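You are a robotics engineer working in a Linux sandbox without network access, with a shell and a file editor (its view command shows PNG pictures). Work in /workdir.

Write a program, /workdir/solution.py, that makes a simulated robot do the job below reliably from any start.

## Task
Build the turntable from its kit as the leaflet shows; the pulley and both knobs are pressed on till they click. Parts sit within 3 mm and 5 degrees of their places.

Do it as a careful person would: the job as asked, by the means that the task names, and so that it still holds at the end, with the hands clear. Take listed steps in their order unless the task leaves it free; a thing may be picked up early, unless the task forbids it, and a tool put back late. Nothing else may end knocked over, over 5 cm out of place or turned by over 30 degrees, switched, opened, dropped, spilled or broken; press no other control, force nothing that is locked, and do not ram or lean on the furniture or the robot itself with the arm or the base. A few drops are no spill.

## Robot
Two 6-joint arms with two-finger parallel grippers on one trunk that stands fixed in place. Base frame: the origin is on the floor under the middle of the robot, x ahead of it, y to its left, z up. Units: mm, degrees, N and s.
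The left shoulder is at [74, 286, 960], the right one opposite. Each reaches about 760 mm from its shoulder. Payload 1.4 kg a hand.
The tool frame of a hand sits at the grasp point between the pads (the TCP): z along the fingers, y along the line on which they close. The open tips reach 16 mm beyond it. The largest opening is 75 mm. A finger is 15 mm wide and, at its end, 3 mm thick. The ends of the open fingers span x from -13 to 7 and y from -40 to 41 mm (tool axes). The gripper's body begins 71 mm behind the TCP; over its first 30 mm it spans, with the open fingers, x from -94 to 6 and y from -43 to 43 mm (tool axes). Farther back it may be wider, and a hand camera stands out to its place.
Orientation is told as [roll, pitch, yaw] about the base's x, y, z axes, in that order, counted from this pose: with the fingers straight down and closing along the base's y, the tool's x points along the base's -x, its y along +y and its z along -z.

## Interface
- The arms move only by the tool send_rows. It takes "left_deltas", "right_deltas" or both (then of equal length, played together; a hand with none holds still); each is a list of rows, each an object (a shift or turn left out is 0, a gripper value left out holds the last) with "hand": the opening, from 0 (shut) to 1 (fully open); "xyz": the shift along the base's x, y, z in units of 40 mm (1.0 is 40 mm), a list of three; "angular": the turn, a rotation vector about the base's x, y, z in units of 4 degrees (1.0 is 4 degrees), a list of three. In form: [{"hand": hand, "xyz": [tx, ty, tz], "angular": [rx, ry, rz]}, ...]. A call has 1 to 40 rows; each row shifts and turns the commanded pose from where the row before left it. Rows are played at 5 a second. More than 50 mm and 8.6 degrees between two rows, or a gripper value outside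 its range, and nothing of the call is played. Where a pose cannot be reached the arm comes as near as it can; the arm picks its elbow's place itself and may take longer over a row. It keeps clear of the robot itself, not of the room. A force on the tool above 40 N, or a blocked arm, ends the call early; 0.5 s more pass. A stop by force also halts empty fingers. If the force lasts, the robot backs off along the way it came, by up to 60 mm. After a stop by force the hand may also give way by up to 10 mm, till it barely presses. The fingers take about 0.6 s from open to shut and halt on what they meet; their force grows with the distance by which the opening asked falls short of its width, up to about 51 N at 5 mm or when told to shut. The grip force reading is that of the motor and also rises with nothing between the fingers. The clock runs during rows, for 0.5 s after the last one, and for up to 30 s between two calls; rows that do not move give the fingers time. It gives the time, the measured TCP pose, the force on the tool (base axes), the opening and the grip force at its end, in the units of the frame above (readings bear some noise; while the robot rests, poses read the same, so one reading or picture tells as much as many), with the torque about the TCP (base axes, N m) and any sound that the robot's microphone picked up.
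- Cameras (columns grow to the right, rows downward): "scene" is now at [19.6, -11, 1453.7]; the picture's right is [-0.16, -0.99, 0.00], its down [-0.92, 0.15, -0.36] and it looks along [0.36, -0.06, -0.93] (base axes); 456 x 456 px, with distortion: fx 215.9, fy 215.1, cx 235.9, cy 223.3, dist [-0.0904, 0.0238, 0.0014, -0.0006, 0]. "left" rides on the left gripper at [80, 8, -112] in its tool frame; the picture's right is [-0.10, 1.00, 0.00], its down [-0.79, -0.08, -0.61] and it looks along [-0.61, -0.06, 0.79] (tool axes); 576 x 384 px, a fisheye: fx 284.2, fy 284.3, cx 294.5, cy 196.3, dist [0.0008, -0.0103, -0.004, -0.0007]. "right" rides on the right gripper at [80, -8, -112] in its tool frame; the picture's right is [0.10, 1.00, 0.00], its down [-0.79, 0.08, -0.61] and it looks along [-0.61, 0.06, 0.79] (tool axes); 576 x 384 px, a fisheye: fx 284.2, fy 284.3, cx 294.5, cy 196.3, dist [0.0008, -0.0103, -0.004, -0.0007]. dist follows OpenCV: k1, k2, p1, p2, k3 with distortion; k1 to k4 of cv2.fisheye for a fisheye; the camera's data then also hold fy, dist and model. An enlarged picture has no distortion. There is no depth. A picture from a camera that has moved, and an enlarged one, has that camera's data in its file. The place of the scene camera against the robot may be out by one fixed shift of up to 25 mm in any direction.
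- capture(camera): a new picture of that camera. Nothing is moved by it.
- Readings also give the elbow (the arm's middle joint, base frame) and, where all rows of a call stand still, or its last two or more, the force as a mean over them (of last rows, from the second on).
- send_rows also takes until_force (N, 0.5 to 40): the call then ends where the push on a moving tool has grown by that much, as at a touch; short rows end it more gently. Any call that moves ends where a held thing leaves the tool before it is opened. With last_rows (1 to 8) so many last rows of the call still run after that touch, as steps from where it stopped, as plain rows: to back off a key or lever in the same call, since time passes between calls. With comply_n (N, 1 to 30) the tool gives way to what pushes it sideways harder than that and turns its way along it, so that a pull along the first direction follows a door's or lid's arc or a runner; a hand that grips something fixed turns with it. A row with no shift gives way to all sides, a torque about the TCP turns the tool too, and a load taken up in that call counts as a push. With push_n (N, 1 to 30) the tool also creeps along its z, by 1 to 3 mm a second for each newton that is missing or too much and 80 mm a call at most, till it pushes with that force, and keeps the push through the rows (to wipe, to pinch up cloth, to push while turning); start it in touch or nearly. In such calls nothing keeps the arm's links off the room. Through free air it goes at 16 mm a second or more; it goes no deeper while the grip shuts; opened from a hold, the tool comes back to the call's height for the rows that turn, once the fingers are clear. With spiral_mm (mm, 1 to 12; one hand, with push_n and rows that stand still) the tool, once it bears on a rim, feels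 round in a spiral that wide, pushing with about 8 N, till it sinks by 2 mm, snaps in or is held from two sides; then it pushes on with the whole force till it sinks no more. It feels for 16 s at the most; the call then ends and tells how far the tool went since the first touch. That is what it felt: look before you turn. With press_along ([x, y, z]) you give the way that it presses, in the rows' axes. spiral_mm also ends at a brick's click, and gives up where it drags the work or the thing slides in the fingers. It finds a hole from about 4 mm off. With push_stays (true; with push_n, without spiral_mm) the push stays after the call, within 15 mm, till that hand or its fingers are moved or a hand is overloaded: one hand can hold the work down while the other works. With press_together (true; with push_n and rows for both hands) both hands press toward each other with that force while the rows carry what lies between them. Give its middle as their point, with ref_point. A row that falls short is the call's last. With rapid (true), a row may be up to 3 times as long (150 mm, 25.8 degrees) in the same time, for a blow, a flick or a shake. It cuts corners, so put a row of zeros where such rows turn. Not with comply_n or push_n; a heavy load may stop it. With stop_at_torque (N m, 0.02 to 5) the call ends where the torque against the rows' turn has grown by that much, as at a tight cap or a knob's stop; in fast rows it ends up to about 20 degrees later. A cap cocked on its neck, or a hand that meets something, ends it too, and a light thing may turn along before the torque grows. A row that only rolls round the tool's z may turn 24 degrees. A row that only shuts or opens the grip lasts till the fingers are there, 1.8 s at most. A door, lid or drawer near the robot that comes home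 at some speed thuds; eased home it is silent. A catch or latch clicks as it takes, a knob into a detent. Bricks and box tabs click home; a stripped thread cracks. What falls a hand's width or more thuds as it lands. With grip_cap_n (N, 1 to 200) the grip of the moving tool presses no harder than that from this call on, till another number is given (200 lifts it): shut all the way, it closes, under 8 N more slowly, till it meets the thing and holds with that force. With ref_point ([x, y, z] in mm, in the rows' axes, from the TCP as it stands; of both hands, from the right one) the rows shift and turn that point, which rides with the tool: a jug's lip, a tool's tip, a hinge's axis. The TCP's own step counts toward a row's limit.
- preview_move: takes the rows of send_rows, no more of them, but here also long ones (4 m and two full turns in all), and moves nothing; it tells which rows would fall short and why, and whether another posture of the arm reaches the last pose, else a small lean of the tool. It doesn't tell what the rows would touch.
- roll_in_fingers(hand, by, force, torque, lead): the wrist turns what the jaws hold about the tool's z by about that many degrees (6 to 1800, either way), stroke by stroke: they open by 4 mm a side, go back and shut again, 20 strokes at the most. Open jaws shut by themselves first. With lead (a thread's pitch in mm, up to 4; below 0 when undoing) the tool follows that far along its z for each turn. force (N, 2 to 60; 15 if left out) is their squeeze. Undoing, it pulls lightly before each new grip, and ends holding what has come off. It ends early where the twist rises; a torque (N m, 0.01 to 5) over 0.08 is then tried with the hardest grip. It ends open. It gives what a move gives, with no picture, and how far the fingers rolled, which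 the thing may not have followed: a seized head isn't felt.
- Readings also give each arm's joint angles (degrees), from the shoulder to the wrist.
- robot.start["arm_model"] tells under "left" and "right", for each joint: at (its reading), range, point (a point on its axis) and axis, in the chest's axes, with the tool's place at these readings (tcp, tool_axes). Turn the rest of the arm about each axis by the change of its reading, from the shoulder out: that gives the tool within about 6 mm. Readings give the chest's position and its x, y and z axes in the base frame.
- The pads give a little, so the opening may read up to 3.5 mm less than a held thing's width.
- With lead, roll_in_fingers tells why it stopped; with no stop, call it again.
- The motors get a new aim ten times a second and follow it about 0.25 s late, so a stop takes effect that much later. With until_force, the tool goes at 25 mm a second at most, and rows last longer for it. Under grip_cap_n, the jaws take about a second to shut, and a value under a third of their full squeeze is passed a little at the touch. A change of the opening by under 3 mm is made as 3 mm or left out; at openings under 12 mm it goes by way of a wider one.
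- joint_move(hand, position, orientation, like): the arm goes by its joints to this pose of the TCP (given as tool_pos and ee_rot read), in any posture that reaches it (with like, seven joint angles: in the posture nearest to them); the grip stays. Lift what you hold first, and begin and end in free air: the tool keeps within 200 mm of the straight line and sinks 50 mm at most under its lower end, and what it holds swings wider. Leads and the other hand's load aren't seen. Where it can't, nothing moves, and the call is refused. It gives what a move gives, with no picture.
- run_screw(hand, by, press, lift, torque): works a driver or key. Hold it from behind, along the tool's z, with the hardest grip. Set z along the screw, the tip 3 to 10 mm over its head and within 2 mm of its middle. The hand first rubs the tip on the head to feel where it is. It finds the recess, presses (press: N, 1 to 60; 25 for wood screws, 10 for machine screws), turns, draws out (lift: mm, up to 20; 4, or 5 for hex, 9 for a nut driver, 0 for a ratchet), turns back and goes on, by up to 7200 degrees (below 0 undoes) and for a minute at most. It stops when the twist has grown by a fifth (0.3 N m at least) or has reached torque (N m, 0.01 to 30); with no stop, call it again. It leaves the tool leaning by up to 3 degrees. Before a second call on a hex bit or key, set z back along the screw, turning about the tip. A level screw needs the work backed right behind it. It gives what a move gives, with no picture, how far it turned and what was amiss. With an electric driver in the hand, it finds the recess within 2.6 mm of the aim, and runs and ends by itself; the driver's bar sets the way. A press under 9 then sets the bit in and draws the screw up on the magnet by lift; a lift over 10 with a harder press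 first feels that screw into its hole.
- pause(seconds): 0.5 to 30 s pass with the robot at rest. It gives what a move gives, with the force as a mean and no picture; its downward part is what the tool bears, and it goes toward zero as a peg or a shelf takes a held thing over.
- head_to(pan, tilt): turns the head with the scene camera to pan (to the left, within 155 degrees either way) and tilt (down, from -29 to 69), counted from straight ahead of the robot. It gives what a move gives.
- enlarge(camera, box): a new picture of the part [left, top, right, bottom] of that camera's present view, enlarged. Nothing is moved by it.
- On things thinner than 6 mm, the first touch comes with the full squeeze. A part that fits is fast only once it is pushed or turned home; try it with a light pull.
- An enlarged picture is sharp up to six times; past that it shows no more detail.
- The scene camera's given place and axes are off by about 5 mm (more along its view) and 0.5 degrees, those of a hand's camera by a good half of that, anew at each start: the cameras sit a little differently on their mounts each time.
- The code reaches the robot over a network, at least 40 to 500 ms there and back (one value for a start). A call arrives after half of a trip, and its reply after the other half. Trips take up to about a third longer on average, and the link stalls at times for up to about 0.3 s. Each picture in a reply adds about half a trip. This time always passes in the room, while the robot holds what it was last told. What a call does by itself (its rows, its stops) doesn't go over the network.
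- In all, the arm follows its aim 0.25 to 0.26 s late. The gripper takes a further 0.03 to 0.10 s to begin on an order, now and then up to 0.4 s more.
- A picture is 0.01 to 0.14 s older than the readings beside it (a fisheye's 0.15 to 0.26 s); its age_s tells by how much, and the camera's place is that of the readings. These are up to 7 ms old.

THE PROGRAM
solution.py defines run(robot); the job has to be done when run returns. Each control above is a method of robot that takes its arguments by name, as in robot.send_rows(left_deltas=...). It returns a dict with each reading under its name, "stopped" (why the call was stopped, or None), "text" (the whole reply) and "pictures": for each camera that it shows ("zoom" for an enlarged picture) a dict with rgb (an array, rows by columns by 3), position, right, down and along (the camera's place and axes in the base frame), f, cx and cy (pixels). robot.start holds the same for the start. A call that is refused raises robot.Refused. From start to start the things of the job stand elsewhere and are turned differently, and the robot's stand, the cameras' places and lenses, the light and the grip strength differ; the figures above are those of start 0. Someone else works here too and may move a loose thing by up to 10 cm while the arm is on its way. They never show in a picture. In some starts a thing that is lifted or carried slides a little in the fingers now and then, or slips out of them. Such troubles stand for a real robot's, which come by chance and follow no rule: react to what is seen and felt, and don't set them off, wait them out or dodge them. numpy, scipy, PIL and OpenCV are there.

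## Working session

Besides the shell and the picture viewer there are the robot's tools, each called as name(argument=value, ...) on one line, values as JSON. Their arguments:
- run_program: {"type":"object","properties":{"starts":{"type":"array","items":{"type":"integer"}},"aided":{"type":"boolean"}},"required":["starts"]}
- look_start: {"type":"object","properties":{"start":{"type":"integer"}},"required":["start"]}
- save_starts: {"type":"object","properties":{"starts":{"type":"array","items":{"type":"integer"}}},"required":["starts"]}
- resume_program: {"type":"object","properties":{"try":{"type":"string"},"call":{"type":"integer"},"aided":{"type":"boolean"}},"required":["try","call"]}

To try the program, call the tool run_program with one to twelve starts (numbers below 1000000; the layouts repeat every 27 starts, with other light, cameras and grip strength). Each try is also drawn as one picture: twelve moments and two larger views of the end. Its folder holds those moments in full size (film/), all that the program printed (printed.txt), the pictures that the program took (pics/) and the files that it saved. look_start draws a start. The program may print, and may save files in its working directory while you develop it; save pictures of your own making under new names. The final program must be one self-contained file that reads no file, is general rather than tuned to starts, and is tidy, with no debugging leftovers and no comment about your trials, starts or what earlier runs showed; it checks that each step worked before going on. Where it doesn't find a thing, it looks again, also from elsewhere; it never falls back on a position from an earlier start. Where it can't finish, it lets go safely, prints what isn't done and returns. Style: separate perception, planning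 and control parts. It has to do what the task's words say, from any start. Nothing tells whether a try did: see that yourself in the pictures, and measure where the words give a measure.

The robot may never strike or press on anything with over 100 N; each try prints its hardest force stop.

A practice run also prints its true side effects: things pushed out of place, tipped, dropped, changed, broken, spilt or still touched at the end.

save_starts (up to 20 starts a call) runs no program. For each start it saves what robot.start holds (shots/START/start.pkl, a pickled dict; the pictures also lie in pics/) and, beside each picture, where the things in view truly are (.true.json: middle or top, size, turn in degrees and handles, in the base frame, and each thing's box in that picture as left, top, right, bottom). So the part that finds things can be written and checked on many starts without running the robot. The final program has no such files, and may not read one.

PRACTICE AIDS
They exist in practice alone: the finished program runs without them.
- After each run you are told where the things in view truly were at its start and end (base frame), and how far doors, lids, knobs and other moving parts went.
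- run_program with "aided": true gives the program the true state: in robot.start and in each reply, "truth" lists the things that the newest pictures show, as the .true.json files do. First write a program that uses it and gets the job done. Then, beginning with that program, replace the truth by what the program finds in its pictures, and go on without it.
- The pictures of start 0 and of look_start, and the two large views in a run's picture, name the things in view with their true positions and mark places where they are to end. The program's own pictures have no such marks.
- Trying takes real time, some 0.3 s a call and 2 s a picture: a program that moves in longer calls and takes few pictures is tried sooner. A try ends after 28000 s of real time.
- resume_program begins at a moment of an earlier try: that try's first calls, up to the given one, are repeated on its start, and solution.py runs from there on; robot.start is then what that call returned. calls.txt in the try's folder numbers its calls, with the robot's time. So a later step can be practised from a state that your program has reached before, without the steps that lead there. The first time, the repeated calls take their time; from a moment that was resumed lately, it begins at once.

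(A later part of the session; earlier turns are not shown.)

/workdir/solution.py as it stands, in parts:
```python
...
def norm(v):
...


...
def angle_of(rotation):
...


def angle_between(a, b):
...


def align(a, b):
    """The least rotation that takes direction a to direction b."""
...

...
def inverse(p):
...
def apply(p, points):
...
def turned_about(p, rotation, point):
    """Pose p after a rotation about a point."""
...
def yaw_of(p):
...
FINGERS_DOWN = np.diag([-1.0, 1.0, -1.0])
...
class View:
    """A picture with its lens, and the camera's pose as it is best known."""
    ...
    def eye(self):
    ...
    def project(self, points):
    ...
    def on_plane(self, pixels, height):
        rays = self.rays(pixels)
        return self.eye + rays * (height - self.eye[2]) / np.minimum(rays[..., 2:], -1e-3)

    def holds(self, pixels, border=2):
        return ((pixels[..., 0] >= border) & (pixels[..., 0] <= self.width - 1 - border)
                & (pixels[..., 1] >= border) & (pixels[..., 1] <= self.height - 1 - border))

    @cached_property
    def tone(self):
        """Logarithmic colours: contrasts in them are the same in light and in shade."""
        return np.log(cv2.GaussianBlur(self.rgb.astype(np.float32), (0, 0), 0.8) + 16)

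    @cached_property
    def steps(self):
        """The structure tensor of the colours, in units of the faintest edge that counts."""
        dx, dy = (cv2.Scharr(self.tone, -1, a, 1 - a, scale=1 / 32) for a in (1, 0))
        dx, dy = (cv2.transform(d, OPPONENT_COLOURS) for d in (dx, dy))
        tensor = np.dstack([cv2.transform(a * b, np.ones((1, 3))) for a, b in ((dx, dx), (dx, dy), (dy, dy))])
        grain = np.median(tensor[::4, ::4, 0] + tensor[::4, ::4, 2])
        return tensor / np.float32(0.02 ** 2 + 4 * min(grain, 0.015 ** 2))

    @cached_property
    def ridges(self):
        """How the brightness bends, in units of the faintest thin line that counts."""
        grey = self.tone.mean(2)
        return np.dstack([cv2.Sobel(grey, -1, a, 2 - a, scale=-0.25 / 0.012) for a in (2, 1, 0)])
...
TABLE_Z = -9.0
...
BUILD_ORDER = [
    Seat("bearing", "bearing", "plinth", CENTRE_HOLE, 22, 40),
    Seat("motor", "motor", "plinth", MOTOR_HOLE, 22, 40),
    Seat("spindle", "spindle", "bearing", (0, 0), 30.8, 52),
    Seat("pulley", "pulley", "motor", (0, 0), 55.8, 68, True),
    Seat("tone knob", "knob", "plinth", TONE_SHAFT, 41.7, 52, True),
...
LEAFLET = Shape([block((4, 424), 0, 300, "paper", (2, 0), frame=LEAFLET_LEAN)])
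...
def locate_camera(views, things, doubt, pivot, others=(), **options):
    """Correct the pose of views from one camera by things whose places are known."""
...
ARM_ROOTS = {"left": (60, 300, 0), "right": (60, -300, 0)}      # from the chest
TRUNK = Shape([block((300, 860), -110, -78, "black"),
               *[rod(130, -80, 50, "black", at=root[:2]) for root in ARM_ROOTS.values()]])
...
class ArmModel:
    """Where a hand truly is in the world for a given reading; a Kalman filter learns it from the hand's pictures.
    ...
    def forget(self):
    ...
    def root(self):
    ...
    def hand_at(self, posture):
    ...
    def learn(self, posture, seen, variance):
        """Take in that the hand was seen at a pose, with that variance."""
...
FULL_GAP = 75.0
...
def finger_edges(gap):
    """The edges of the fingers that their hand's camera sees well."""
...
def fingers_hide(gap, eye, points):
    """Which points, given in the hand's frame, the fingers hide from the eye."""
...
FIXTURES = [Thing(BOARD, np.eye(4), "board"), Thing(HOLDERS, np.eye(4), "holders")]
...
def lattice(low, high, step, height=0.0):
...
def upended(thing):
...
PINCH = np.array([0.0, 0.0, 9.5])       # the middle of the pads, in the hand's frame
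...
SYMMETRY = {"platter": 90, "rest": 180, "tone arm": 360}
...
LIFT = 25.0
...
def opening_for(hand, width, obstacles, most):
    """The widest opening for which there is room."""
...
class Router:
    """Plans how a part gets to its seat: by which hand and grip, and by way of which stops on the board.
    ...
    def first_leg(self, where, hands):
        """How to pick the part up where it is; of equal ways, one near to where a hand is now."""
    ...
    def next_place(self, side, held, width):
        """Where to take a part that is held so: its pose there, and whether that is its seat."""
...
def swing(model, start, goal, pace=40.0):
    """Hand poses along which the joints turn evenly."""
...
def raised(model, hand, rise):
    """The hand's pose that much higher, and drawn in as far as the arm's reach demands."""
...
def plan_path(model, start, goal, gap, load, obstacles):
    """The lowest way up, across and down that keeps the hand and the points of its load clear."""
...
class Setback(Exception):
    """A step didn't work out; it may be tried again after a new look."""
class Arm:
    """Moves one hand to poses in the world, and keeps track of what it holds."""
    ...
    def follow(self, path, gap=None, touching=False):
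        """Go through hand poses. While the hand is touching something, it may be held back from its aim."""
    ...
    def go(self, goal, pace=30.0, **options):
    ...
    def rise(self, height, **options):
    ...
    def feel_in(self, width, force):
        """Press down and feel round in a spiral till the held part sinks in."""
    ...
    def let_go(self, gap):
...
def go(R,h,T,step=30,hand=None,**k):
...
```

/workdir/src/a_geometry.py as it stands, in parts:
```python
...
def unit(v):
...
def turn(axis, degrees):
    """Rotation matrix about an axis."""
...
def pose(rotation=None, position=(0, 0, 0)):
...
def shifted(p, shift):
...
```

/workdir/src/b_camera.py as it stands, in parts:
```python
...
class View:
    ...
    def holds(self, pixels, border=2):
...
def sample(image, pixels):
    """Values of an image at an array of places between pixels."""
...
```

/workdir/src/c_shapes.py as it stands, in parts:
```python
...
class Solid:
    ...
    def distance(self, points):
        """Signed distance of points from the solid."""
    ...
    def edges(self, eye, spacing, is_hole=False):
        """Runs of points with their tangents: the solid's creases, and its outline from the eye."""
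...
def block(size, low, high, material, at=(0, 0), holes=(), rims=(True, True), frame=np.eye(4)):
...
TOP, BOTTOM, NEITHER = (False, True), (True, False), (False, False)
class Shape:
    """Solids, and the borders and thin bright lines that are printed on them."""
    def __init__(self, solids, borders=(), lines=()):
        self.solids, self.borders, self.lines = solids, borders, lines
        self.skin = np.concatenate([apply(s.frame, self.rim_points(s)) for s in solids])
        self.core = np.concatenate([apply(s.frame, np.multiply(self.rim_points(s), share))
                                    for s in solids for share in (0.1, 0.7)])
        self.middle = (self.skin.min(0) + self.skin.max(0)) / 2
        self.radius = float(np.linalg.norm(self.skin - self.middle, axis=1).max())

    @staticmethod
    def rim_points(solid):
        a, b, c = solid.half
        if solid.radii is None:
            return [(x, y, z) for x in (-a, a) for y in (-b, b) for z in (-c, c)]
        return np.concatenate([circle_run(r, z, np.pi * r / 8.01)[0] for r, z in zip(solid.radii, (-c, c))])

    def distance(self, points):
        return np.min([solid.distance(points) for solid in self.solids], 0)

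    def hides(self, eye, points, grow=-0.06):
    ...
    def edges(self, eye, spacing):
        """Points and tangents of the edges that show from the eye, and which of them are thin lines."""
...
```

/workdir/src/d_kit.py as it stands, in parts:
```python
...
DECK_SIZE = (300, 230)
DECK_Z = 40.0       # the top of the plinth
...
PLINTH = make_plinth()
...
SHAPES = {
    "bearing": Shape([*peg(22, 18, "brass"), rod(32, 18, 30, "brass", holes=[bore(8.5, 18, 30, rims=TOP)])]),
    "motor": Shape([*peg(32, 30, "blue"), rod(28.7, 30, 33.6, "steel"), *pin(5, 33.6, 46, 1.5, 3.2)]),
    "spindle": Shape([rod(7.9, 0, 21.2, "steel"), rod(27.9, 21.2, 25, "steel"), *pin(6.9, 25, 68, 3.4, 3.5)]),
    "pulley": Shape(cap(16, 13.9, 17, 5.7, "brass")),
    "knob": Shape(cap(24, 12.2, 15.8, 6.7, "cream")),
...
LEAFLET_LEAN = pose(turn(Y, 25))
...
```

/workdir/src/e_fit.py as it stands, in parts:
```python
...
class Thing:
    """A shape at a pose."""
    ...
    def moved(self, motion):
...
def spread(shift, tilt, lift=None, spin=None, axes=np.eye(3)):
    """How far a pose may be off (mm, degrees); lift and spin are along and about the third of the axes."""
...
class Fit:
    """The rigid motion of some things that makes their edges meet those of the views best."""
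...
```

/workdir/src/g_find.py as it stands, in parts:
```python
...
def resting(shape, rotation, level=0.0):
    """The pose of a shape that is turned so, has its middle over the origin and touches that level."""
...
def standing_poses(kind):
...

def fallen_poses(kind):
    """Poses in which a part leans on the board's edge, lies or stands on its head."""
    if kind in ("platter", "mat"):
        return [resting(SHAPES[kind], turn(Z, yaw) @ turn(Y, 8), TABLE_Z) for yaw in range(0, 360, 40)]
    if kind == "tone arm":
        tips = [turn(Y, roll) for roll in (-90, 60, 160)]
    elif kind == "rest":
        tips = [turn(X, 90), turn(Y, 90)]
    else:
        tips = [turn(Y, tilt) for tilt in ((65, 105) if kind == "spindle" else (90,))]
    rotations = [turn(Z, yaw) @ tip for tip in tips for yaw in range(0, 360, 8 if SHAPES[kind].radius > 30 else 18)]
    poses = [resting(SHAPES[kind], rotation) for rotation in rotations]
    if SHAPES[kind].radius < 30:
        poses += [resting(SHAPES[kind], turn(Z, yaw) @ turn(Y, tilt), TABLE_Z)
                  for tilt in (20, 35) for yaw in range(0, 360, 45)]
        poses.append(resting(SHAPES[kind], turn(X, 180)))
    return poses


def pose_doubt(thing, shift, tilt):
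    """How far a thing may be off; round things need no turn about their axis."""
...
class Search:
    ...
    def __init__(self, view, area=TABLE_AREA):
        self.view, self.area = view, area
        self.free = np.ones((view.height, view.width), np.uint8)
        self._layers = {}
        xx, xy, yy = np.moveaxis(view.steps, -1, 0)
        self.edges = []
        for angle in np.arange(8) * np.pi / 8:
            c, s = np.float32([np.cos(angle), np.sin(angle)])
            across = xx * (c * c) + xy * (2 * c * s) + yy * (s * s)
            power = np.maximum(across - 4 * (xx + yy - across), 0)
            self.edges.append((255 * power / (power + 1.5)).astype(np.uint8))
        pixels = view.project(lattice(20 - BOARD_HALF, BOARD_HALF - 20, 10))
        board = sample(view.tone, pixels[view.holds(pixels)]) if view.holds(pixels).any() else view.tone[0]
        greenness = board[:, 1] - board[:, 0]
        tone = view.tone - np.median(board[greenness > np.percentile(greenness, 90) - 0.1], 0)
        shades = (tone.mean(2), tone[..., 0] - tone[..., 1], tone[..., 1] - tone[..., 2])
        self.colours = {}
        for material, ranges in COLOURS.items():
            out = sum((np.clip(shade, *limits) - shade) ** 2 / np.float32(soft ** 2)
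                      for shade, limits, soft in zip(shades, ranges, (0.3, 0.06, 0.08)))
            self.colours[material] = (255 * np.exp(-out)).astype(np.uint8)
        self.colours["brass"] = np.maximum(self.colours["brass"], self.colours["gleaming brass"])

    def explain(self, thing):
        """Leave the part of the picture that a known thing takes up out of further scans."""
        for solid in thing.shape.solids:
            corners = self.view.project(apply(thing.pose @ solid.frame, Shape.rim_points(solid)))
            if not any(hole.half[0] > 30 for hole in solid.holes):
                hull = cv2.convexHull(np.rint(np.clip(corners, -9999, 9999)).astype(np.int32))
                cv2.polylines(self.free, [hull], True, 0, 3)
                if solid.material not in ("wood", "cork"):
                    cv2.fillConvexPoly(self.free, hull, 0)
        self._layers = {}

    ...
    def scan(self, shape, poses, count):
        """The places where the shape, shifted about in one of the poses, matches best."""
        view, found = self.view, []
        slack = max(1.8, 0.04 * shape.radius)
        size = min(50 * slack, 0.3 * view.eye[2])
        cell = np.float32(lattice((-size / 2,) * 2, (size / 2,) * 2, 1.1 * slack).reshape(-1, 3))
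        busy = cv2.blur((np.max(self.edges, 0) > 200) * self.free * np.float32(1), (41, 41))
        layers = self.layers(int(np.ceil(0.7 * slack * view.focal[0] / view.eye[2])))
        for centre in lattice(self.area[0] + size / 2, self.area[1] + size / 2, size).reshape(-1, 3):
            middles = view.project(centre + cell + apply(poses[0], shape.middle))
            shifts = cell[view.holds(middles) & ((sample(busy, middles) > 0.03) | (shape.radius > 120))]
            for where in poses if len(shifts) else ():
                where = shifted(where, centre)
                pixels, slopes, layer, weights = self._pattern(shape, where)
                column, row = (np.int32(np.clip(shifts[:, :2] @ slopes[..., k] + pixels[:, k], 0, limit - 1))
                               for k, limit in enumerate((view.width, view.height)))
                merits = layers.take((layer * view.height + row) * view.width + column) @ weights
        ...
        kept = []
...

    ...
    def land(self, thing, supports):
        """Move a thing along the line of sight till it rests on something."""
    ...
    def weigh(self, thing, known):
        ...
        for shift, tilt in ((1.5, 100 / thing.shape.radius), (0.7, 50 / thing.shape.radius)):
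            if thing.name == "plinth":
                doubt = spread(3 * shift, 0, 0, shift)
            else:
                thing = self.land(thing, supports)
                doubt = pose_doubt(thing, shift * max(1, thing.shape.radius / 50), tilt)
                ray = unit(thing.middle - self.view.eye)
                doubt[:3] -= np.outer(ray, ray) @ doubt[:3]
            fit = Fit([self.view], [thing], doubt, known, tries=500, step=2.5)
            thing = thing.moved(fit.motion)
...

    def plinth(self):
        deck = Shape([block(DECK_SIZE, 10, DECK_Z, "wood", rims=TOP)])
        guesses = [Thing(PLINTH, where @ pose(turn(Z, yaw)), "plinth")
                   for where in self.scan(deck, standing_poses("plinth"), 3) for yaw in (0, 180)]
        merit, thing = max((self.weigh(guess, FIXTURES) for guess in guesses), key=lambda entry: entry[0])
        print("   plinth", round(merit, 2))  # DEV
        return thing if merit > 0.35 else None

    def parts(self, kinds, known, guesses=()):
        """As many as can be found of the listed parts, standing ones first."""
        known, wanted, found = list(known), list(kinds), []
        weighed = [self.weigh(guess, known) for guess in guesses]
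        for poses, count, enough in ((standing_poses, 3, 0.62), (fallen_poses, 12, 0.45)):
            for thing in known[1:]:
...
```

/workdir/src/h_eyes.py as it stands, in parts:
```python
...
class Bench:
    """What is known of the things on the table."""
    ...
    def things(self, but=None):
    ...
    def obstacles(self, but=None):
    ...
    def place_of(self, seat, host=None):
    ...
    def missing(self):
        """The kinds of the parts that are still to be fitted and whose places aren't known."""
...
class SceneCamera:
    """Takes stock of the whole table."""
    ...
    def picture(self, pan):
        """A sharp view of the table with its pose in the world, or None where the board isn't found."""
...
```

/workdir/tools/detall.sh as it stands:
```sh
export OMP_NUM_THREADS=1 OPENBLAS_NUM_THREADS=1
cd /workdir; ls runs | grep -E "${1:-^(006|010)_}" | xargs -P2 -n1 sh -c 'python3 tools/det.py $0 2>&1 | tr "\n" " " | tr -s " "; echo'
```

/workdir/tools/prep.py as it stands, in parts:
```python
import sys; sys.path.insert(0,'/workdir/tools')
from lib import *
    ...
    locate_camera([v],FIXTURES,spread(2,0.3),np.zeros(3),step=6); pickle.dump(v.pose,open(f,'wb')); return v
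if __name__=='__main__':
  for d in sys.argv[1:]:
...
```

View /workdir/v/m.png

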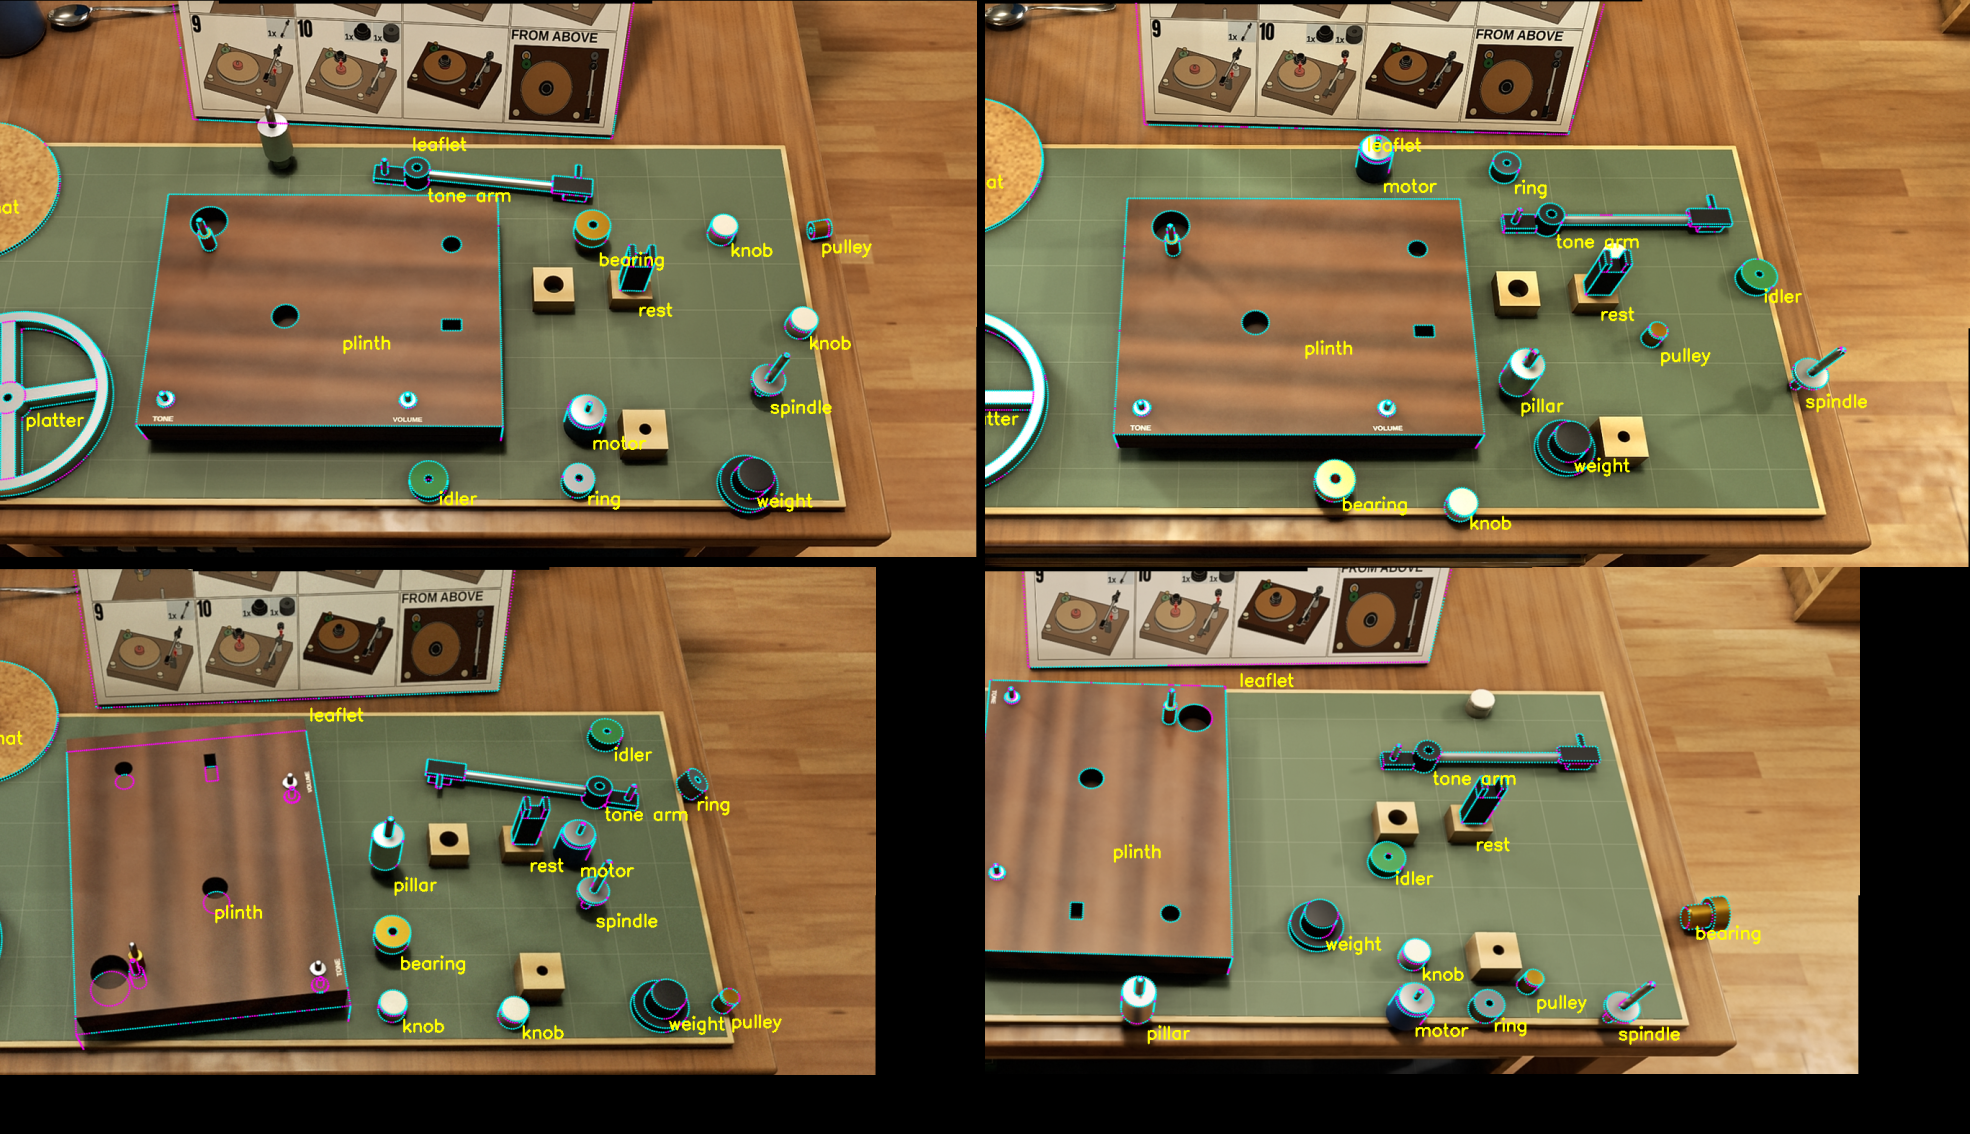

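```bash
cd /workdir && python3 - <<'E'
s=open('src/g_find.py').read()
s=s.replace('''            if thing.name == "plinth":
                doubt = spread(3 * shift, 0, 0, shift)
            else:
                thing = self.land(thing, supports)
                doubt = pose_doubt(thing, shift * max(1, thing.shape.radius / 50), tilt)
                ray = unit(thing.middle - self.view.eye)
                doubt[:3] -= np.outer(ray, ray) @ doubt[:3]
''','''            thing = self.land(thing, supports)
            doubt = pose_doubt(thing, shift * max(1, thing.shape.radius / 50), tilt)
            ray = unit(thing.middle - self.view.eye)
            doubt[:3] -= np.outer(ray, ray) @ doubt[:3]
''').replace('''        if thing.name == "plinth":
            return fit.score, thing
''','')
a=s.index("    def plinth(self):"); b=s.index("    def parts(")
s=s[:a]+'''    def plinth(self):
        deck = Shape([block(DECK_SIZE, 10, DECK_Z, "wood", rims=TOP)])
        best = (0.5, None)
        for where, yaw, shift in product(self.scan(deck, standing_poses("plinth"), 2), (0, 180), (0, 16)):
            thing = Thing(PLINTH, shifted(where @ pose(turn(Z, yaw)), shift * X), "plinth")
            for doubt in (spread(6, 0, 0, 1.5), spread(2, 0, 0, 0.7)):
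                fit = Fit([self.view], [thing], doubt, covers(thing), tries=1000, step=2.5)
                thing = thing.moved(fit.motion)
            best = max(best, (fit.score, thing), key=lambda entry: entry[0])
        print("   plinth", round(best[0], 2))  # DEV
        return best[1]

'''.replace("def plinth(self):","def plinth(self, covers=lambda plinth: []):")+s[b:]
s=s.replace('''def fallen_poses(kind):
    """Poses in which a part leans on the board's edge, lies or stands on its head."""
    if kind in ("platter", "mat"):
        return [resting''','''def any_poses(kind):
    """Poses in which a part stands, leans on the board's edge, lies or stands on its head."""
    poses = standing_poses(kind)
    if kind in ("platter", "mat"):
        return poses + [resting''').replace("    poses = [resting(SHAPES[kind], rotation) for rotation in rotations]","    poses += [resting(SHAPES[kind], rotation) for rotation in rotations]").replace("fallen_poses","any_poses")
s=s.replace('''        for solid in thing.shape.solids:
            corners''','''        if thing.name == "leaflet":
            thing = thing.moved(pose(None, 50 * (thing.pose @ LEAFLET_LEAN)[:3, 2]))
        for solid in thing.shape.solids:
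            corners''')
s=s.replace('''            shifts = cell[view.holds(middles) & ((sample(busy, middles) > 0.03) | (shape.radius > 120))]
''','''            shifts = cell[view.holds(middles) & ((sample(busy, middles) > 0.03) | (shape.radius > 120))]
            for screen in self.screens:
                shifts = shifts[~screen.hides(view.eye, centre + shifts, 0)]
''').replace('''        if thing.name == "leaflet":
''','''        if thing.name == "leaflet":
            self.screens = [thing]
''').replace('''        self._layers = {}
        xx, xy''','''        self.screens, self._layers = [], {}
        xx, xy''')
open('src/g_find.py','w').write(s)
E
sh tools/detall.sh | sed 's/board.*\] t//'
```

```text
 plinth 0.77 006_start1  3 13 spindle 0.66/0.54 
 plinth 0.87 006_start10  3 13 pulley 0.63/0.31 t=9/0, knob 0.67/0.61 
 plinth 0.78 006_start18  3 17 spindle 0.65/0.39 d=12, ring 0.65/0.57 
 plinth 0.85 006_start13  3 22 spindle 0.52/0.66 t=105/104 
 plinth 0.82 006_start20  3 12 spindle 0.67/0.65, ring 0.67/0.67 d=182 t=28/37, pulley 0.58/0.49 t=86/88, knob 0.80/0.45 d=2 t=21/31 
 plinth 0.79 006_start3  3 11 ring 0.63/0.56 t=89/90 
 plinth 0.79 006_start21  3 34 spindle 0.54/0.46 t=101/104 
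 plinth 0.74 006_start7  4 13 spindle 0.67/0.67 d=4, knob 0.60/0.48 
 plinth 0.83 010_start0  3 12 knob 0.82/0.47 d=286 
 plinth 0.82 010_start11  4 13 spindle 0.72/0.49 d=12, knob 0.48/0.47 t=85/86 
 plinth 0.83 010_start12  4 26 pillar 0.54/0.55, rest 0.58/0.00, ring 0.68/0.59 
 plinth 0.8 010_start14  3 21 motor 0.53/0.31, pillar 0.56/0.44, ring 0.63/0.66 d=5 t=30/0, knob 0.74/0.64 t=31/33, knob 0.65/0.64 
 plinth 0.82 010_start16  4 15 motor 0.54/0.31, pulley 0.64/0.40 t=10/0, knob 0.59/0.45 t=85/86 
 plinth 0.85 010_start17  3 15 knob 0.78/0.79, knob 0.73/0.79 
 plinth 0.81 010_start19  4 17 spindle 0.62/0.51 d=3, ring 0.65/0.59 d=2, pulley 0.70/0.30 t=10/0 
 plinth 0.79 010_start2  3 23 ring 0.70/0.55 t=5/0, knob 0.55/0.58 t=84/86 
 plinth 0.78 010_start4  3 20 pillar 0.54/0.41, ring 0.56/0.52 t=179/0 
 plinth 0.83 010_start6  4 26 motor 0.56/0.32, pillar 0.54/0.51, ring 0.69/0.63 t=32/32 
 plinth 0.79 010_start8  4 17 pillar 0.54/0.47, knob 0.56/0.47, knob 0.53/0.47 
 plinth 0.86 010_start9  4 18 pillar 0.61/0.54, knob 0.75/0.83, knob 0.76/0.83 
```

```bash
cd /workdir && cat >> src/h_eyes.py <<'E'


class HandCamera:
    """Finds where a hand truly is, and measures parts from close by."""

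    def __init__(self, robot, arm, bench):
        self.robot, self.arm, self.bench = robot, arm, bench
        self.mount = inverse(arm.read) @ View(robot.start["pictures"][arm.side]).told
        self.wide = None

    def calibrate(self, doubt):
        """Find how the camera sits on the hand, by the open fingers."""
        self._capture()
        views = [self.wide, self.close_up(apply(self.arm.hand, (0, 0, -5)), 55)]
        for view in views:
            view.pose, view.covered = self.mount, None
        fingers = Thing(finger_edges(self.arm.gap), np.eye(4), "fingers")
        if locate_camera(views, [fingers], spread(doubt, 0.2), np.array([5, 0, 14]), step=1.5, tries=4000).score > 0.5:
            self.mount = self.wide.pose

    def locate(self, tries=1500):
        """Correct the arm's model by the board and the plinth; returns how well they fit the picture."""
        arm, landmarks = self.arm, FIXTURES + [self.bench.plinth]
        self._capture()
        others = [thing for thing in self.bench.things() if thing not in landmarks]
        fit = locate_camera([self.wide], landmarks, 1.3 * arm.model.doubt(arm.posture), arm.hand[:3, 3], others,
                            tries=tries, step=4)
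        self.before = arm.hand  # DEV
        if fit.score > 0.25:
            variance = 4 * fit.error + np.diag([0.1, 0.1, 0.1, 0.02, 0.02, 0.02]) ** 2
            arm.model.learn(arm.posture, self.wide.pose @ inverse(self.mount), variance)
        self._place(self.wide)
        return fit.score

    def close_up(self, point, radius):
        """An enlarged view of what lies within the radius of a point."""
        wide = self.wide
        half = np.clip(wide.focal[0] * np.arctan(radius / norm(point - wide.eye)), 48, 150)
        middle = np.clip(wide.project(point), half, (wide.width - half, wide.height - half))
        box = np.concatenate([middle - half, middle + half]).tolist()
        return self._place(View(self.robot.enlarge(camera=self.arm.side, box=box)["pictures"]["zoom"]))

    def inspect(self, part, seen_from):
        """Make sure of a loose part that was seen from afar, and correct its pose; returns whether it is there."""
        views, others = self._views_of(part, 22), self.bench.things(part)
        upright = part.moved(turned_about(np.eye(4), align(part.pose[:3, 2], Z), part.middle))
        guesses = [upright] if part.pose[2, 2] > 0.99 else [upright, part]
        if part.pose[2, 2] < 0.5 and part.shape.radius < 50:
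            guesses.append(upended(part))
        depth = np.concatenate([6 * unit(part.middle - seen_from), np.zeros(3)])
        fits = [refit(views, guess, np.column_stack([pose_doubt(guess, 2, 100 / part.shape.radius), depth]), others,
                      tries=3000) for guess in guesses]
        score, found = max(fits, key=lambda fit: fit[0])
        if score > 0.35:
            part.pose = found.pose
        return score > 0.35 and self.track(part, views)

    def track(self, part, views=None):
        """Follow up a loose part whose pose is nearly known; returns whether it is there."""
        views, others = views or self._views_of(part, 12), self.bench.things(part)
        score, found = refit(views, part, pose_doubt(part, 1, 30 / part.shape.radius), others)
        standing = stand(found, self.wide.eye)
        if standing:
            doubt = spread(0.6, 0, 0, 0.5 * (part.name in SYMMETRY))
            flat_score, standing = refit(views, standing, doubt, others)
            if flat_score > score - 0.08:
                score, found = flat_score, standing
        if score > 0.35:
            part.pose = found.pose
        return score > 0.35

    def measure_held(self):
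        """Find how the held part sits in the fingers; returns whether it was made out."""
        arm, part = self.arm, self.arm.part
        views, pivot = self._views_of(part, 6), apply(arm.hand, PINCH)
        doubt = np.kron(np.eye(2), arm.hand[:3, :3]) * (0.6, 0.4, 0.6, 0.6, 1.2, 0.6)
        fits = [refit(views, part, doubt * slip, self.bench.things(part), pivot=pivot, tries=tries)
                for slip, tries in ((1, 500), ((5, 1, 5, 1, 5, 1), 4000))]
        score, found = fits[1] if fits[1][0] > fits[0][0] + 0.04 else fits[0]
        if score > 0.3:
            part.pose, arm.held = found.pose, inverse(arm.hand) @ found.pose
        return score > 0.3

    def find_seat(self, seat):
        """The pose that a part has in its seat, by the pin or hole as it now stands."""
        host = self.bench.host(seat)
        point = self.bench.place_of(seat)[:3, 3] + (seat.entry - seat.home - 4) * Z
        score, found = refit([self.close_up(point, 28)], host, spread(0.5, 0, 0), self.bench.things(host), pivot=point)
        return self.bench.place_of(seat, found if score > 0.4 else host)

    def measure_fitted(self, part):
        """Find how a part sits that has been let go in its seat; returns whether it was made out."""
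        doubt = spread(0.7, 30 / part.shape.radius, 2.5, 0.7 * (part.name in SYMMETRY))
        score, found = refit(self._views_of(part, 8), part, doubt, self.bench.things(part))
        if score > 0.3:
            part.pose = found.pose
        return score > 0.3

    def _views_of(self, part, margin):
        if part.shape.radius > 60:
            return [self.wide, self.close_up(apply(part.pose, 8 * Z), 35 + margin)]
        return [self.close_up(part.middle, part.shape.radius + margin)]

    def _capture(self):
        self.wide = self._place(View(self.robot.capture(camera=self.arm.side)["pictures"][self.arm.side]))

    def _place(self, view):
        arm, gap = self.arm, self.arm.gap
        if arm.part:
            arm.part.pose = arm.hand @ arm.held
        view.pose = arm.hand @ self.mount
        view.covered = lambda seen, points: fingers_hide(gap, self.mount[:3, 3],
                                                         apply(self.mount @ inverse(seen.pose), points))
        return view


def refit(views, thing, doubt, others, **options):
    """How well a thing fits the views at its best pose nearby, and the thing there."""
    fit = Fit(views, [thing], doubt, others, slack=1.5, **options)
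    return fit.score * min(1, fit.count / 30), thing.moved(fit.motion)


def stand(thing, eye):
    """The thing upright on the table, the board or the plinth if it nearly stands so, else None."""
    upright = thing.moved(turned_about(np.eye(4), align(thing.pose[:3, 2], Z), thing.middle))
    drop = min((level - upright.pose[2, 3] for level in (TABLE_Z, 0, DECK_Z)), key=abs)
    if abs(drop) > 3.5 or angle_between(thing.pose[:3, 2], Z) > 8:
        return None
    ray = unit(thing.middle - eye)
    return upright.moved(pose(None, drop * (ray / ray[2] if ray[2] < -0.3 else Z)))
E
cat > src/k_hand.py <<'E'


# ============================================================================
# Control: what a hand can do
# ============================================================================

class Hand:
    """An arm with its camera."""

    PARKED = np.array([55.0, 5, 96, 79, 0, 55])

    def __init__(self, robot, side, bench):
        self.bench, self.arm = bench, Arm(robot, side)
        self.camera = HandCamera(robot, self.arm, bench)
        self.model = self.arm.model
        self.outward = np.sign(ARM_ROOTS[side][1])

    def travel(self, goal, gap=None):
        arm = self.arm
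        load = apply(arm.held, arm.part.shape.hull) if arm.part else np.zeros((0, 3))
        width = max(arm.gap, gap or 0)
        arm.follow(plan_path(self.model, arm.hand, goal, width, load, self.bench.obstacles(arm.part)), gap)
        if norm((arm.hand - goal)[:3, 3]) > 15:
            raise Setback(f"the {arm.side} hand didn't get there")

    def park(self):
        """Take the arm aside, out of the scene camera's view and the other arm's way."""
        goal = self.model.hand_at(self.PARKED * (self.outward, 1, 1, 1, 1, self.outward))
        if norm((self.arm.hand - goal)[:3, 3]) < 20:
            return
        if self.bench.plinth:
            self.travel(goal)
        else:
            self.arm.follow(swing(self.model, self.arm.hand, goal), FULL_GAP)

    def calibrate(self):
        """Learn the camera's and the arm's errors from high over the board."""
        for bearing in (-20, 0, -35):
            self.model.forget()
            scores = []
            for doubt, lean, roll, reach in ((4, 0, 0, 440), (1, 15, 50, 430), (0, 15, -50, 400)):
                heading = turn(Z, self.outward * (bearing + roll / 4))
                rotation = heading @ turn(Y, -lean) @ turn(Z, -self.outward * roll) @ FINGERS_DOWN
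                self.travel(pose(rotation, (*(self.model.root + reach * heading[:, 0])[:2], 170)), FULL_GAP)
                if doubt:
                    self.camera.calibrate(doubt)
                scores.append(self.camera.locate(12000))
            if min(scores) > 0.33:
                return
        raise Setback(f"the {self.arm.side} camera can't make out the board")

    def approach(self, part, leg, seen_from):
        """Go over a part and look at it closely; returns whether it is there."""
        top = apply(part.pose, part.shape.skin)[:, 2].max()
        self.travel(raised(self.model, leg.hand, max(35, top + 30 - leg.hand[2, 3])), FULL_GAP)
        self.camera.locate()
        return self.camera.inspect(part, seen_from)

    def pick(self, part, leg):
        arm, grip = self.arm, inverse(part.pose) @ leg.hand
        gap = opening_for(leg.hand, leg.width, self.bench.obstacles(part), 26)
        self.travel(shifted(leg.hand, 12 * Z), gap)
        for step in range(5):
            self.camera.locate()
            if not self.camera.track(part):
                raise Setback(f"the {part.name} is no longer where it was")
            if step == 4 or norm((part.pose @ grip - arm.hand)[:3, 3]) < 1.2:
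                break
            arm.go(part.pose @ grip, 6)
        arm.grip(part, leg.width)
        self.camera.locate()
        self.camera.measure_held()
        arm.go(shifted(arm.hand, LIFT * Z), 8)
        self.look_at_load()

    def look_at_load(self):
        self.camera.locate()
        return self.camera.measure_held()

    def carry(self, where):
        self.travel(where @ inverse(self.arm.held))

    def set_down(self, where):
        """Put the held part on the board."""
        arm, part = self.arm, self.arm.part
        self.carry(shifted(where, 12 * Z))
        for height in (3, -1):
            self.look_at_load()
            arm.go(shifted(where, height * Z) @ inverse(arm.held), 4, touching=height < 0)
        self.release()
        self.camera.locate()
        if not self.camera.inspect(part, self.camera.wide.eye):
            raise Setback(f"the {part.name} isn't where it was set down")

    def release(self):
        arm, part = self.arm, self.arm.part
        part.pose = arm.hand @ arm.held
        arm.let_go(opening_for(arm.hand, arm.width, self.bench.obstacles(part), 16))
        arm.go(shifted(arm.hand, 20 * Z), 10)
        arm.rise(max(10, apply(part.pose, part.shape.skin)[:, 2].max() + 24 - arm.hand[2, 3]), gap=FULL_GAP)

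    def insert(self, seat, where):
        """Bring the held part into its seat, turned as given, and let go of it there."""
        arm, part = self.arm, self.arm.part
        spin = inverse(self.bench.place_of(seat)) @ where
        arm.clicked = False
        self.carry(shifted(where, (seat.entry - seat.home + 12) * Z))
        self.look_at_load()
        for _ in range(4):
            home = self.camera.find_seat(seat) @ spin
            self._line_up(shifted(home, (seat.entry - seat.home + 2) * Z))
            if self._engage(seat) and self._push_home(seat):
                break
            arm.go(shifted(arm.hand, (seat.entry + 10 - part.pose[2, 3]) * Z), 5)
            self.look_at_load()
        else:
            raise Setback(f"the {seat.label} doesn't go in")
        self.release()

    def _line_up(self, where):
        arm, part = self.arm, self.arm.part
        for step in range(8):
            arm.go(where @ inverse(arm.held), 5)
            self.look_at_load()
            miss = (part.pose - where)[:3, 3]
            if norm(miss[:2]) < 0.35 + 0.06 * step and angle_of(part.pose @ inverse(where)) < 0.8:
                return

    def _lower(self, height, pace):
        """Aim the held part's foot straight down at a height; returns by how much it stays above that."""
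        arm = self.arm
        arm.go(shifted(arm.hand, (height - (arm.hand @ arm.held)[2, 3]) * Z), pace, touching=True)
        self.look_at_load()
        return arm.part.pose[2, 3] - height

    def _engage(self, seat):
        if self._lower(seat.entry - 6, 2) < 2.2:
            return True
        self.arm.feel_in(3, 10)
        self.look_at_load()
        return self.arm.part.pose[2, 3] < seat.entry - 3.8

    def _push_home(self, seat):
        arm = self.arm
        for excess in (2.5, 6, 9, 12, 15, 18) if seat.clicks else (2.5, 5, 8):
            short = self._lower(seat.home - excess, 4) - excess
            if arm.clicked or arm.stopped or (short < 1.2 and not seat.clicks):
                break
        arm.go(arm.hand, 4, touching=True)
        return short < 2
E
cat > src/l_job.py <<'E'


# ============================================================================
# The job
# ============================================================================

class Builder:
    """Builds the turntable step by step, as the leaflet shows."""

    def __init__(self, robot):
        self.bench = Bench()
        self.scene = SceneCamera(robot, self.bench)
        self.hands = {side: Hand(robot, side, self.bench) for side in ARM_ROOTS}
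        self.chest = np.array(robot.start["chest position"], float)

    def build(self):
        self.survey()
        self.bench.trunk = Thing(TRUNK, self.scene.base @ pose(None, self.chest), "trunk")
        for hand in self.hands.values():
            hand.model.base = self.scene.base
        for side in self.hands:
            self.use(side).calibrate()
        self.bench.trunk.pose[:2, 3] = np.mean([hand.model.root[:2] for hand in self.hands.values()], 0) - (60, 0)
        for seat in BUILD_ORDER:
            self.fit(seat)

    def use(self, side):
        """That hand, with the other one out of its way."""
        for other in set(self.hands) - {side}:
            self.hands[other].park()
        return self.hands[side]

    def survey(self):
        for hand in self.hands.values():
            hand.park()
        if not any(self.scene.survey(pan) for pan in (0, 12, -12)):
            raise Setback("the plinth can't be found")

    def fit(self, seat):
        for _ in range(8):
            try:
                if self.advance(seat):
                    print(f"{seat.label}: fitted")
                    return
            except Setback as setback:
                print(f"{seat.label}: {setback}")
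                for hand in self.hands.values():
                    if hand.arm.part:
                        raise
                self.survey()
        raise Setback(f"the {seat.label} couldn't be fitted")

    def advance(self, seat):
        """Pick a part up and take it to its seat or to a stop on the way; returns whether it is fitted."""
        bench = self.bench
        parts = [part for part in bench.loose if part.name == seat.kind]
        if not parts:
            raise Setback("not found")
        part = parts[0]
        router = Router(seat.kind, bench.place_of(seat), seat.entry - seat.home + 12,
                        {side: hand.model for side, hand in self.hands.items()}, bench.obstacles(part))
        hand = None
        for _ in range(4):
            leg = router.first_leg(part.pose, {side: hand.arm.hand for side, hand in self.hands.items()})
            if not leg:
                raise Setback("out of reach")
            if hand is self.hands[leg.side] and angle_of(leg.hand @ inverse(hand.arm.hand)) < 25:
                break
            hand = self.use(leg.side)
            if not hand.approach(part, leg, self.scene.eye):
                raise Setback("not where it was seen")
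        hand.pick(part, leg)
        where, seated = router.next_place(leg.side, hand.arm.held, leg.width)
        if not seated:
            hand.set_down(where)
            return False
        hand.insert(seat, where)
        hand.camera.locate()
        hand.camera.measure_fitted(part)
        bench.loose.remove(part)
        bench.fitted[seat.label] = part
        return True
E
cat > src/z_run.py <<'E'


def run(robot):
    builder = Builder(robot)
    try:
        builder.build()
    except Setback as setback:
        print(setback)
    for hand in builder.hands.values():
        hand.park()
E
python3 - <<'E'
s=open('src/c_shapes.py').read()
s=s.replace('''    @staticmethod
    def rim_points''','''    @cached_property
    def hull(self):
        """Points all over the shape, so close together that no pin passes between them."""
        points = np.concatenate([run[0] for solid in self.solids for run in solid.edges(900 * (X + Z), 8)])
        if self.radius > 60:
            points = np.vstack([points, lattice(self.skin.min(0)[:2], self.skin.max(0)[:2], 14).reshape(-1, 3)])
        points = points[self.distance(points) < 3]
        return points[np.unique(np.rint(points / 5), axis=0, return_index=True)[1]]

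    @staticmethod
    def rim_points''')
open('src/c_shapes.py','w').write(s)
E
cat > exp/dev.py <<'E'


# ---- development wrapper ----
import pickle, time, traceback, sys
np.set_printoptions(precision=1, suppress=True, linewidth=200)
class Log:
    def __init__(self, robot):
        self.r=robot; self.start=robot.start; self.Refused=robot.Refused; self.log=[('start',{},self.strip(robot.start))]; self.last=robot.start
    def strip(self, r):
        r=dict(r); r['pictures']={c:{k:v for k,v in p.items() if k!='rgb'} for c,p in r.get('pictures',{}).items()}; return r
    def __getattr__(self, n):
        def f(**k):
            r=getattr(self.r,n)(**k); self.log.append((n,k,self.strip(r)))
            for c,p in r.get('pictures',{}).items(): p['id']=(len(self.log)-1,c)
            if 'left_tool_pos' in r: self.last=r
            extra={a:b for a,b in r.items() if a not in self.start and 'mean' not in a}
            if r['stopped'] or (extra and n=='send_rows'): say('!!',r['stopped'],extra)
            return r
        return f
LOG=None; FITS=[]; STACK=[]; MARK=[0]
def say(*a): print('%4d %4.0f'%(len(LOG.log)-1,LOG.last['clock']),*a,flush=True)
def wrap_method(cls,name,after=None):
    inner=getattr(cls,name)
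    def f(self,*a,**k):
        STACK.append(name); n=len(FITS); t=time.process_time()
        try: r=inner(self,*a,**k)
        finally: STACK.pop()
        if after: after(self,r,FITS[n:],time.process_time()-t,*a)
        return r
    setattr(cls,name,f)
_vi=View.__init__
def _view(self,p): _vi(self,p); self.id=p.get('id')
View.__init__=_view
_fi=Fit.__init__
def _fit(self,views,things,doubt,others=(),pivot=None,**k):
    _fi(self,views,things,doubt,others,pivot,**k)
    if 'survey' not in STACK and 'search' not in STACK and CAM:
        c=CAM[0]
        FITS.append(dict(n=len(FITS),what=STACK[-1] if STACK else '',stack=list(STACK),views=[(v.id,v.pose) for v in views],things=[(t.name,t.pose) for t in things],others=[(t.name,t.pose) for t in others],doubt=doubt,pivot=pivot,k=k,motion=self.motion,score=self.score,count=self.count,error=self.error,gap=c.arm.gap,mount=c.mount,side=c.arm.side,hand=c.arm.hand))
Fit.__init__=_fit
CAM=[]
wrap_method(HandCamera,'_place',lambda s,*a: CAM.__setitem__(slice(None),[s]))
def sc(F): return '#%d '%F[0]['n']+','.join('%.2f'%f['score'] for f in F)+'/%d'%F[-1]['count'] if F else ''
def tl(p): return '%s t%.1f'%(p[:3,3],angle_between(p[:3,2],Z))
def hd(h): return '%s ax%s'%(h[:3,3],np.degrees([np.arctan2(h[0,2],-h[2,2]),np.arcsin(h[1,2])]))
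wrap_method(SceneCamera,'survey',lambda s,r,F,t,*a: say('survey',r,'%.0fs'%t,tl(s.bench.plinth.pose),'%.1f'%yaw_of(s.bench.plinth.pose),'; '.join('%s %s t%.0f %.2f'%(p.name,p.middle.round().astype(int),angle_between(p.pose[:3,2],Z),getattr(p,'merit',0)) for p in s.bench.loose),'MISSING',s.bench.missing()) if r else say('survey failed'))
wrap_method(HandCamera,'calibrate',lambda s,r,F,t,*a: say('  mount',sc(F),s.mount[:3,3]))
wrap_method(HandCamera,'locate',lambda s,r,F,t,*a: say('    loc',sc(F),s.arm.hand[:3,3],'d',(s.arm.hand-s.before)[:3,3],'%.1f'%angle_of(s.arm.hand@inverse(s.before)),'F',s.arm.force,'gap',s.arm.gap))
wrap_method(HandCamera,'inspect',lambda s,r,F,t,p,*a: say('  inspect',r,sc(F),p.name,tl(p.pose)))
wrap_method(HandCamera,'track',lambda s,r,F,t,p,*a: say('    track',r,sc(F),tl(p.pose),'free',tl(F[0]['motion']@F[0]['things'][0][1])))
wrap_method(HandCamera,'measure_held',lambda s,r,F,t,*a: say('    held',sc(F),hd(s.arm.held),'at',tl(s.arm.part.pose)))
wrap_method(HandCamera,'find_seat',lambda s,r,F,t,seat: say('  seat',sc(F),r[:3,3],(r-s.bench.place_of(seat))[:2,3]))
wrap_method(HandCamera,'measure_fitted',lambda s,r,F,t,p,*a: say('  result',sc(F),p.name,tl(inverse(s.bench.plinth.pose)@p.pose),'yaw %.1f'%yaw_of(inverse(s.bench.plinth.pose)@p.pose)))
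wrap_method(Router,'first_leg',lambda s,r,F,t,w,*a: say('  leg',s.kind,r and (r.side,hd(inverse(r.hand)@w),'lean %.0f'%angle_between(r.hand[:3,2],-Z)),'cost %.1f'%s.total,'b',s.breadth,'%.1fs'%t))
wrap_method(Router,'next_place',lambda s,r,F,t,*a: say('  next',r[0] is not None and tl(r[0]),r[1],'%.1fs'%t))
wrap_method(Hand,'travel',lambda s,r,F,t,*a: plan_path.lack>0 and say('  travel LACK %.1f'%plan_path.lack))
wrap_method(Hand,'_line_up',lambda s,r,F,t,w: say('  lined',(s.arm.part.pose-w)[:3,3],len([f for f in F if f['what']=='locate'])))
wrap_method(Hand,'_lower',lambda s,r,F,t,h,*a: say('  lower to %.1f short %.1f'%(h,r),'F',s.arm.force,'CLICK' if s.arm.clicked else ''))
wrap_method(Arm,'feel_in',lambda s,r,F,t,*a: say('  SPIRAL',LOG.last['text'][:300].replace('\n',' | ')))
wrap_method(Arm,'grip',lambda s,r,F,t,*a: say('  grip',s.gap,LOG.last[s.side+'_gripper_force'],hd(s.held)))
for _n in ('pick','set_down','insert','approach'): wrap_method(Hand,_n)
_run=run
def run(robot):
    global LOG
    LOG=Log(robot); t=time.process_time()
    try: _run(LOG)
    except Exception: traceback.print_exc(file=sys.stdout)
    finally:
        if not hasattr(robot,'is_replay'): pickle.dump((LOG.log,FITS),open('log.pkl','wb'))
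        say('cpu %.0f'%(time.process_time()-t)); print(' '*3000)
E
cat > tools/dev.sh <<'E'
cd /workdir; cat src/[a-z]_*.py exp/dev.py > solution.py; python3 -c "import solution"
E
sed -i 's/\[a-z\]_\*/[a-y]_*/' tools/lib.py
cat > tools/plans.py <<'E'
import sys; sys.path.insert(0,'/workdir/tools')
from lib import *
def sim(s,only=None):
    L,B=pickle.load(open(f'/workdir/layouts/{s}.pkl','rb')); b=Bench()
    b.plinth=Thing(PLINTH,L[0][1],'plinth'); b.leaflet=Thing(LEAFLET,L[-1][1],'leaflet'); b.trunk=Thing(TRUNK,pose(None,(0,0,960)-B),'trunk')
    b.loose=[Thing(SHAPES[n],p,n) for n,p in L[1:-1]]; eye=np.array([20,0,1450])-B
    b.loose=[stand(t,eye) or t for t in b.loose]
    M={h:ArmModel(np.add((0,0,960),r)) for h,r in ARM_ROOTS.items()}
    for m in M.values(): m.base=pose(None,-B)
    H={h:m.hand_at(Hand.PARKED*(np.sign(m.root[1]+B[1]),1,1,1,1,np.sign(m.root[1]+B[1]))) for h,m in M.items()}; out=[]; t0=time.time()
    for seat in BUILD_ORDER:
        P=[p for p in b.loose if p.name==seat.kind]; o=seat.label.replace(' ','')[:6]+':'
        if P and (not only or seat.label in only):
            p=P[0]
            for k in range(5):
                R=Router(seat.kind,b.place_of(seat),seat.entry-seat.home+12,M,b.obstacles(p)); leg=R.first_leg(p.pose,H)
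                if not leg: o+='FAIL'; break
                held=inverse(leg.hand)@p.pose; w,seated=R.next_place(leg.side,held,leg.width); g=w@inverse(held)
                plan_path(M[leg.side],shifted(leg.hand,LIFT*Z),shifted(g,(seat.entry-seat.home+12 if seated else 12)*Z),leg.width,apply(held,p.shape.hull),b.obstacles(p))
                o+=('%.0f='%R.total if k==0 else '')+'%s%.0f>%.0f'%(leg.side[0].upper(),angle_between(leg.hand[:3,2],-Z),angle_between(g[:3,2],-Z))+('LACK%.0f'%plan_path.lack if plan_path.lack>0 else '')
                if seated: break
                t=angle_between(w[:3,2],Z); o+='(t%.0f)'%t if t>1 else ','; p.pose=w
                if 1<t<45: p.pose=pose(None,p.middle*(1,1,0))
            out.append(o)
        if P: b.loose.remove(P[0])
        b.fitted[seat.label]=Thing(SHAPES[seat.kind],b.place_of(seat),seat.kind)
    print(s,'%.0fs'%(time.time()-t0),' '.join(out),flush=True)
if __name__=='__main__': sim(int(sys.argv[1]),sys.argv[2:])
E
sh tools/dev.sh; export OMP_NUM_THREADS=1; for s in 16 13; do echo $s; done | xargs -P2 -n1 python3 tools/plans.py
```

```text
16 4s bearin:3=R0>0 motor:2=L0>0 spindl:2=R5>5 pulley:5=R32>40 tonekn:3=R20>20 volume:5=R35>50 idler:6=R35>35 platte:2=L0>0 mat:3=L0>0 rest:1=R0>0 pillar:1=R0>0 tonear:1=R10>10 weight:2=R10>10 ring:3=R15>15
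13 15s bearin:2=L0>0 motor:8=R39>50 spindl:21=R35>34(t104)L34>70 pulley:5=L35>35 tonekn:1=R0>0 volume:2=R5>5 idler:6=R35>35 platte:3=L0>0 mat:4=L25>25 rest:1=R0>0 pillar:1=R0>0 tonear:2=R15>15 weight:1=R5>5 ring:3=R20>20
```

```bash
cd /workdir && export OMP_NUM_THREADS=1; ls layouts | sed 's/.pkl//' | sort -n | xargs -P2 -n1 python3 tools/plans.py 2>&1 | sed -E 's/ [a-z]+:[0-5]=[LR][0-9]+>[0-9]+\b//g'
```

```text
0 5s
1 22s idler:6=R35>35 mat:6=L40>40 rest:12=R10>10,L35>35 tonear:11=R10>10,L35>35 ring:14=R22>35,L30>30
2 20s motor:8=R50>50 volume:14=R13>45(t30)R0>0 idler:7=R45>45
3 6s motor:7=R40>40 tonekn:13=R23>35,L30>30 idler:7=R40>40 tonear:6=R30>30 ring:6=R14>75
6 3s pillar:8=L50>50
7 2s bearin:7=R24>60 motor:7=R40>40 tonekn:7=L50>50 idler:8=R50>50
8 2s motor:6=R35>35 tonekn:7=R45>45 volume:6=R45>45 idler:7=R35>35 platte:8=L45>45 mat:7=L45>45 tonear:8=R30>30
4 35s volume:10=R0>0,L35>35 rest:9=R0>0,L20>20 tonear:7=R35>35 ring:FAIL
9 30s pulley:14=R21>45(t20)L0>0
10 12s motor:6=L35>35 pulley:6=R41>50 pillar:FAIL
12 3s motor:8=R45>45 idler:8=R13>45
13 12s motor:8=R39>50 spindl:21=R35>34(t104)L34>70 idler:6=R35>35
11 21s volume:14=R18>40(t30)R0>0
16 3s idler:6=R35>35
14 17s volume:11=R27>5,L25>25 rest:7=R50>50 tonear:9=R15>15,L0>0
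17 14s motor:6=R40>40 volume:9=R0>0,L20>20 mat:6=L40>40 rest:9=R10>10,L20>20 tonear:11=R35>35LACK5,L20>20
18 12s pulley:6=R19>25 pillar:FAIL
19 18s motor:17=R17>15(t90)R40>50
20 10s bearin:6=R40>40 motor:9=R0>0,L15>15 pulley:14=R36>50,L15>15 volume:6=R37>65
21 10s motor:6=R35>35 spindl:FAIL
```

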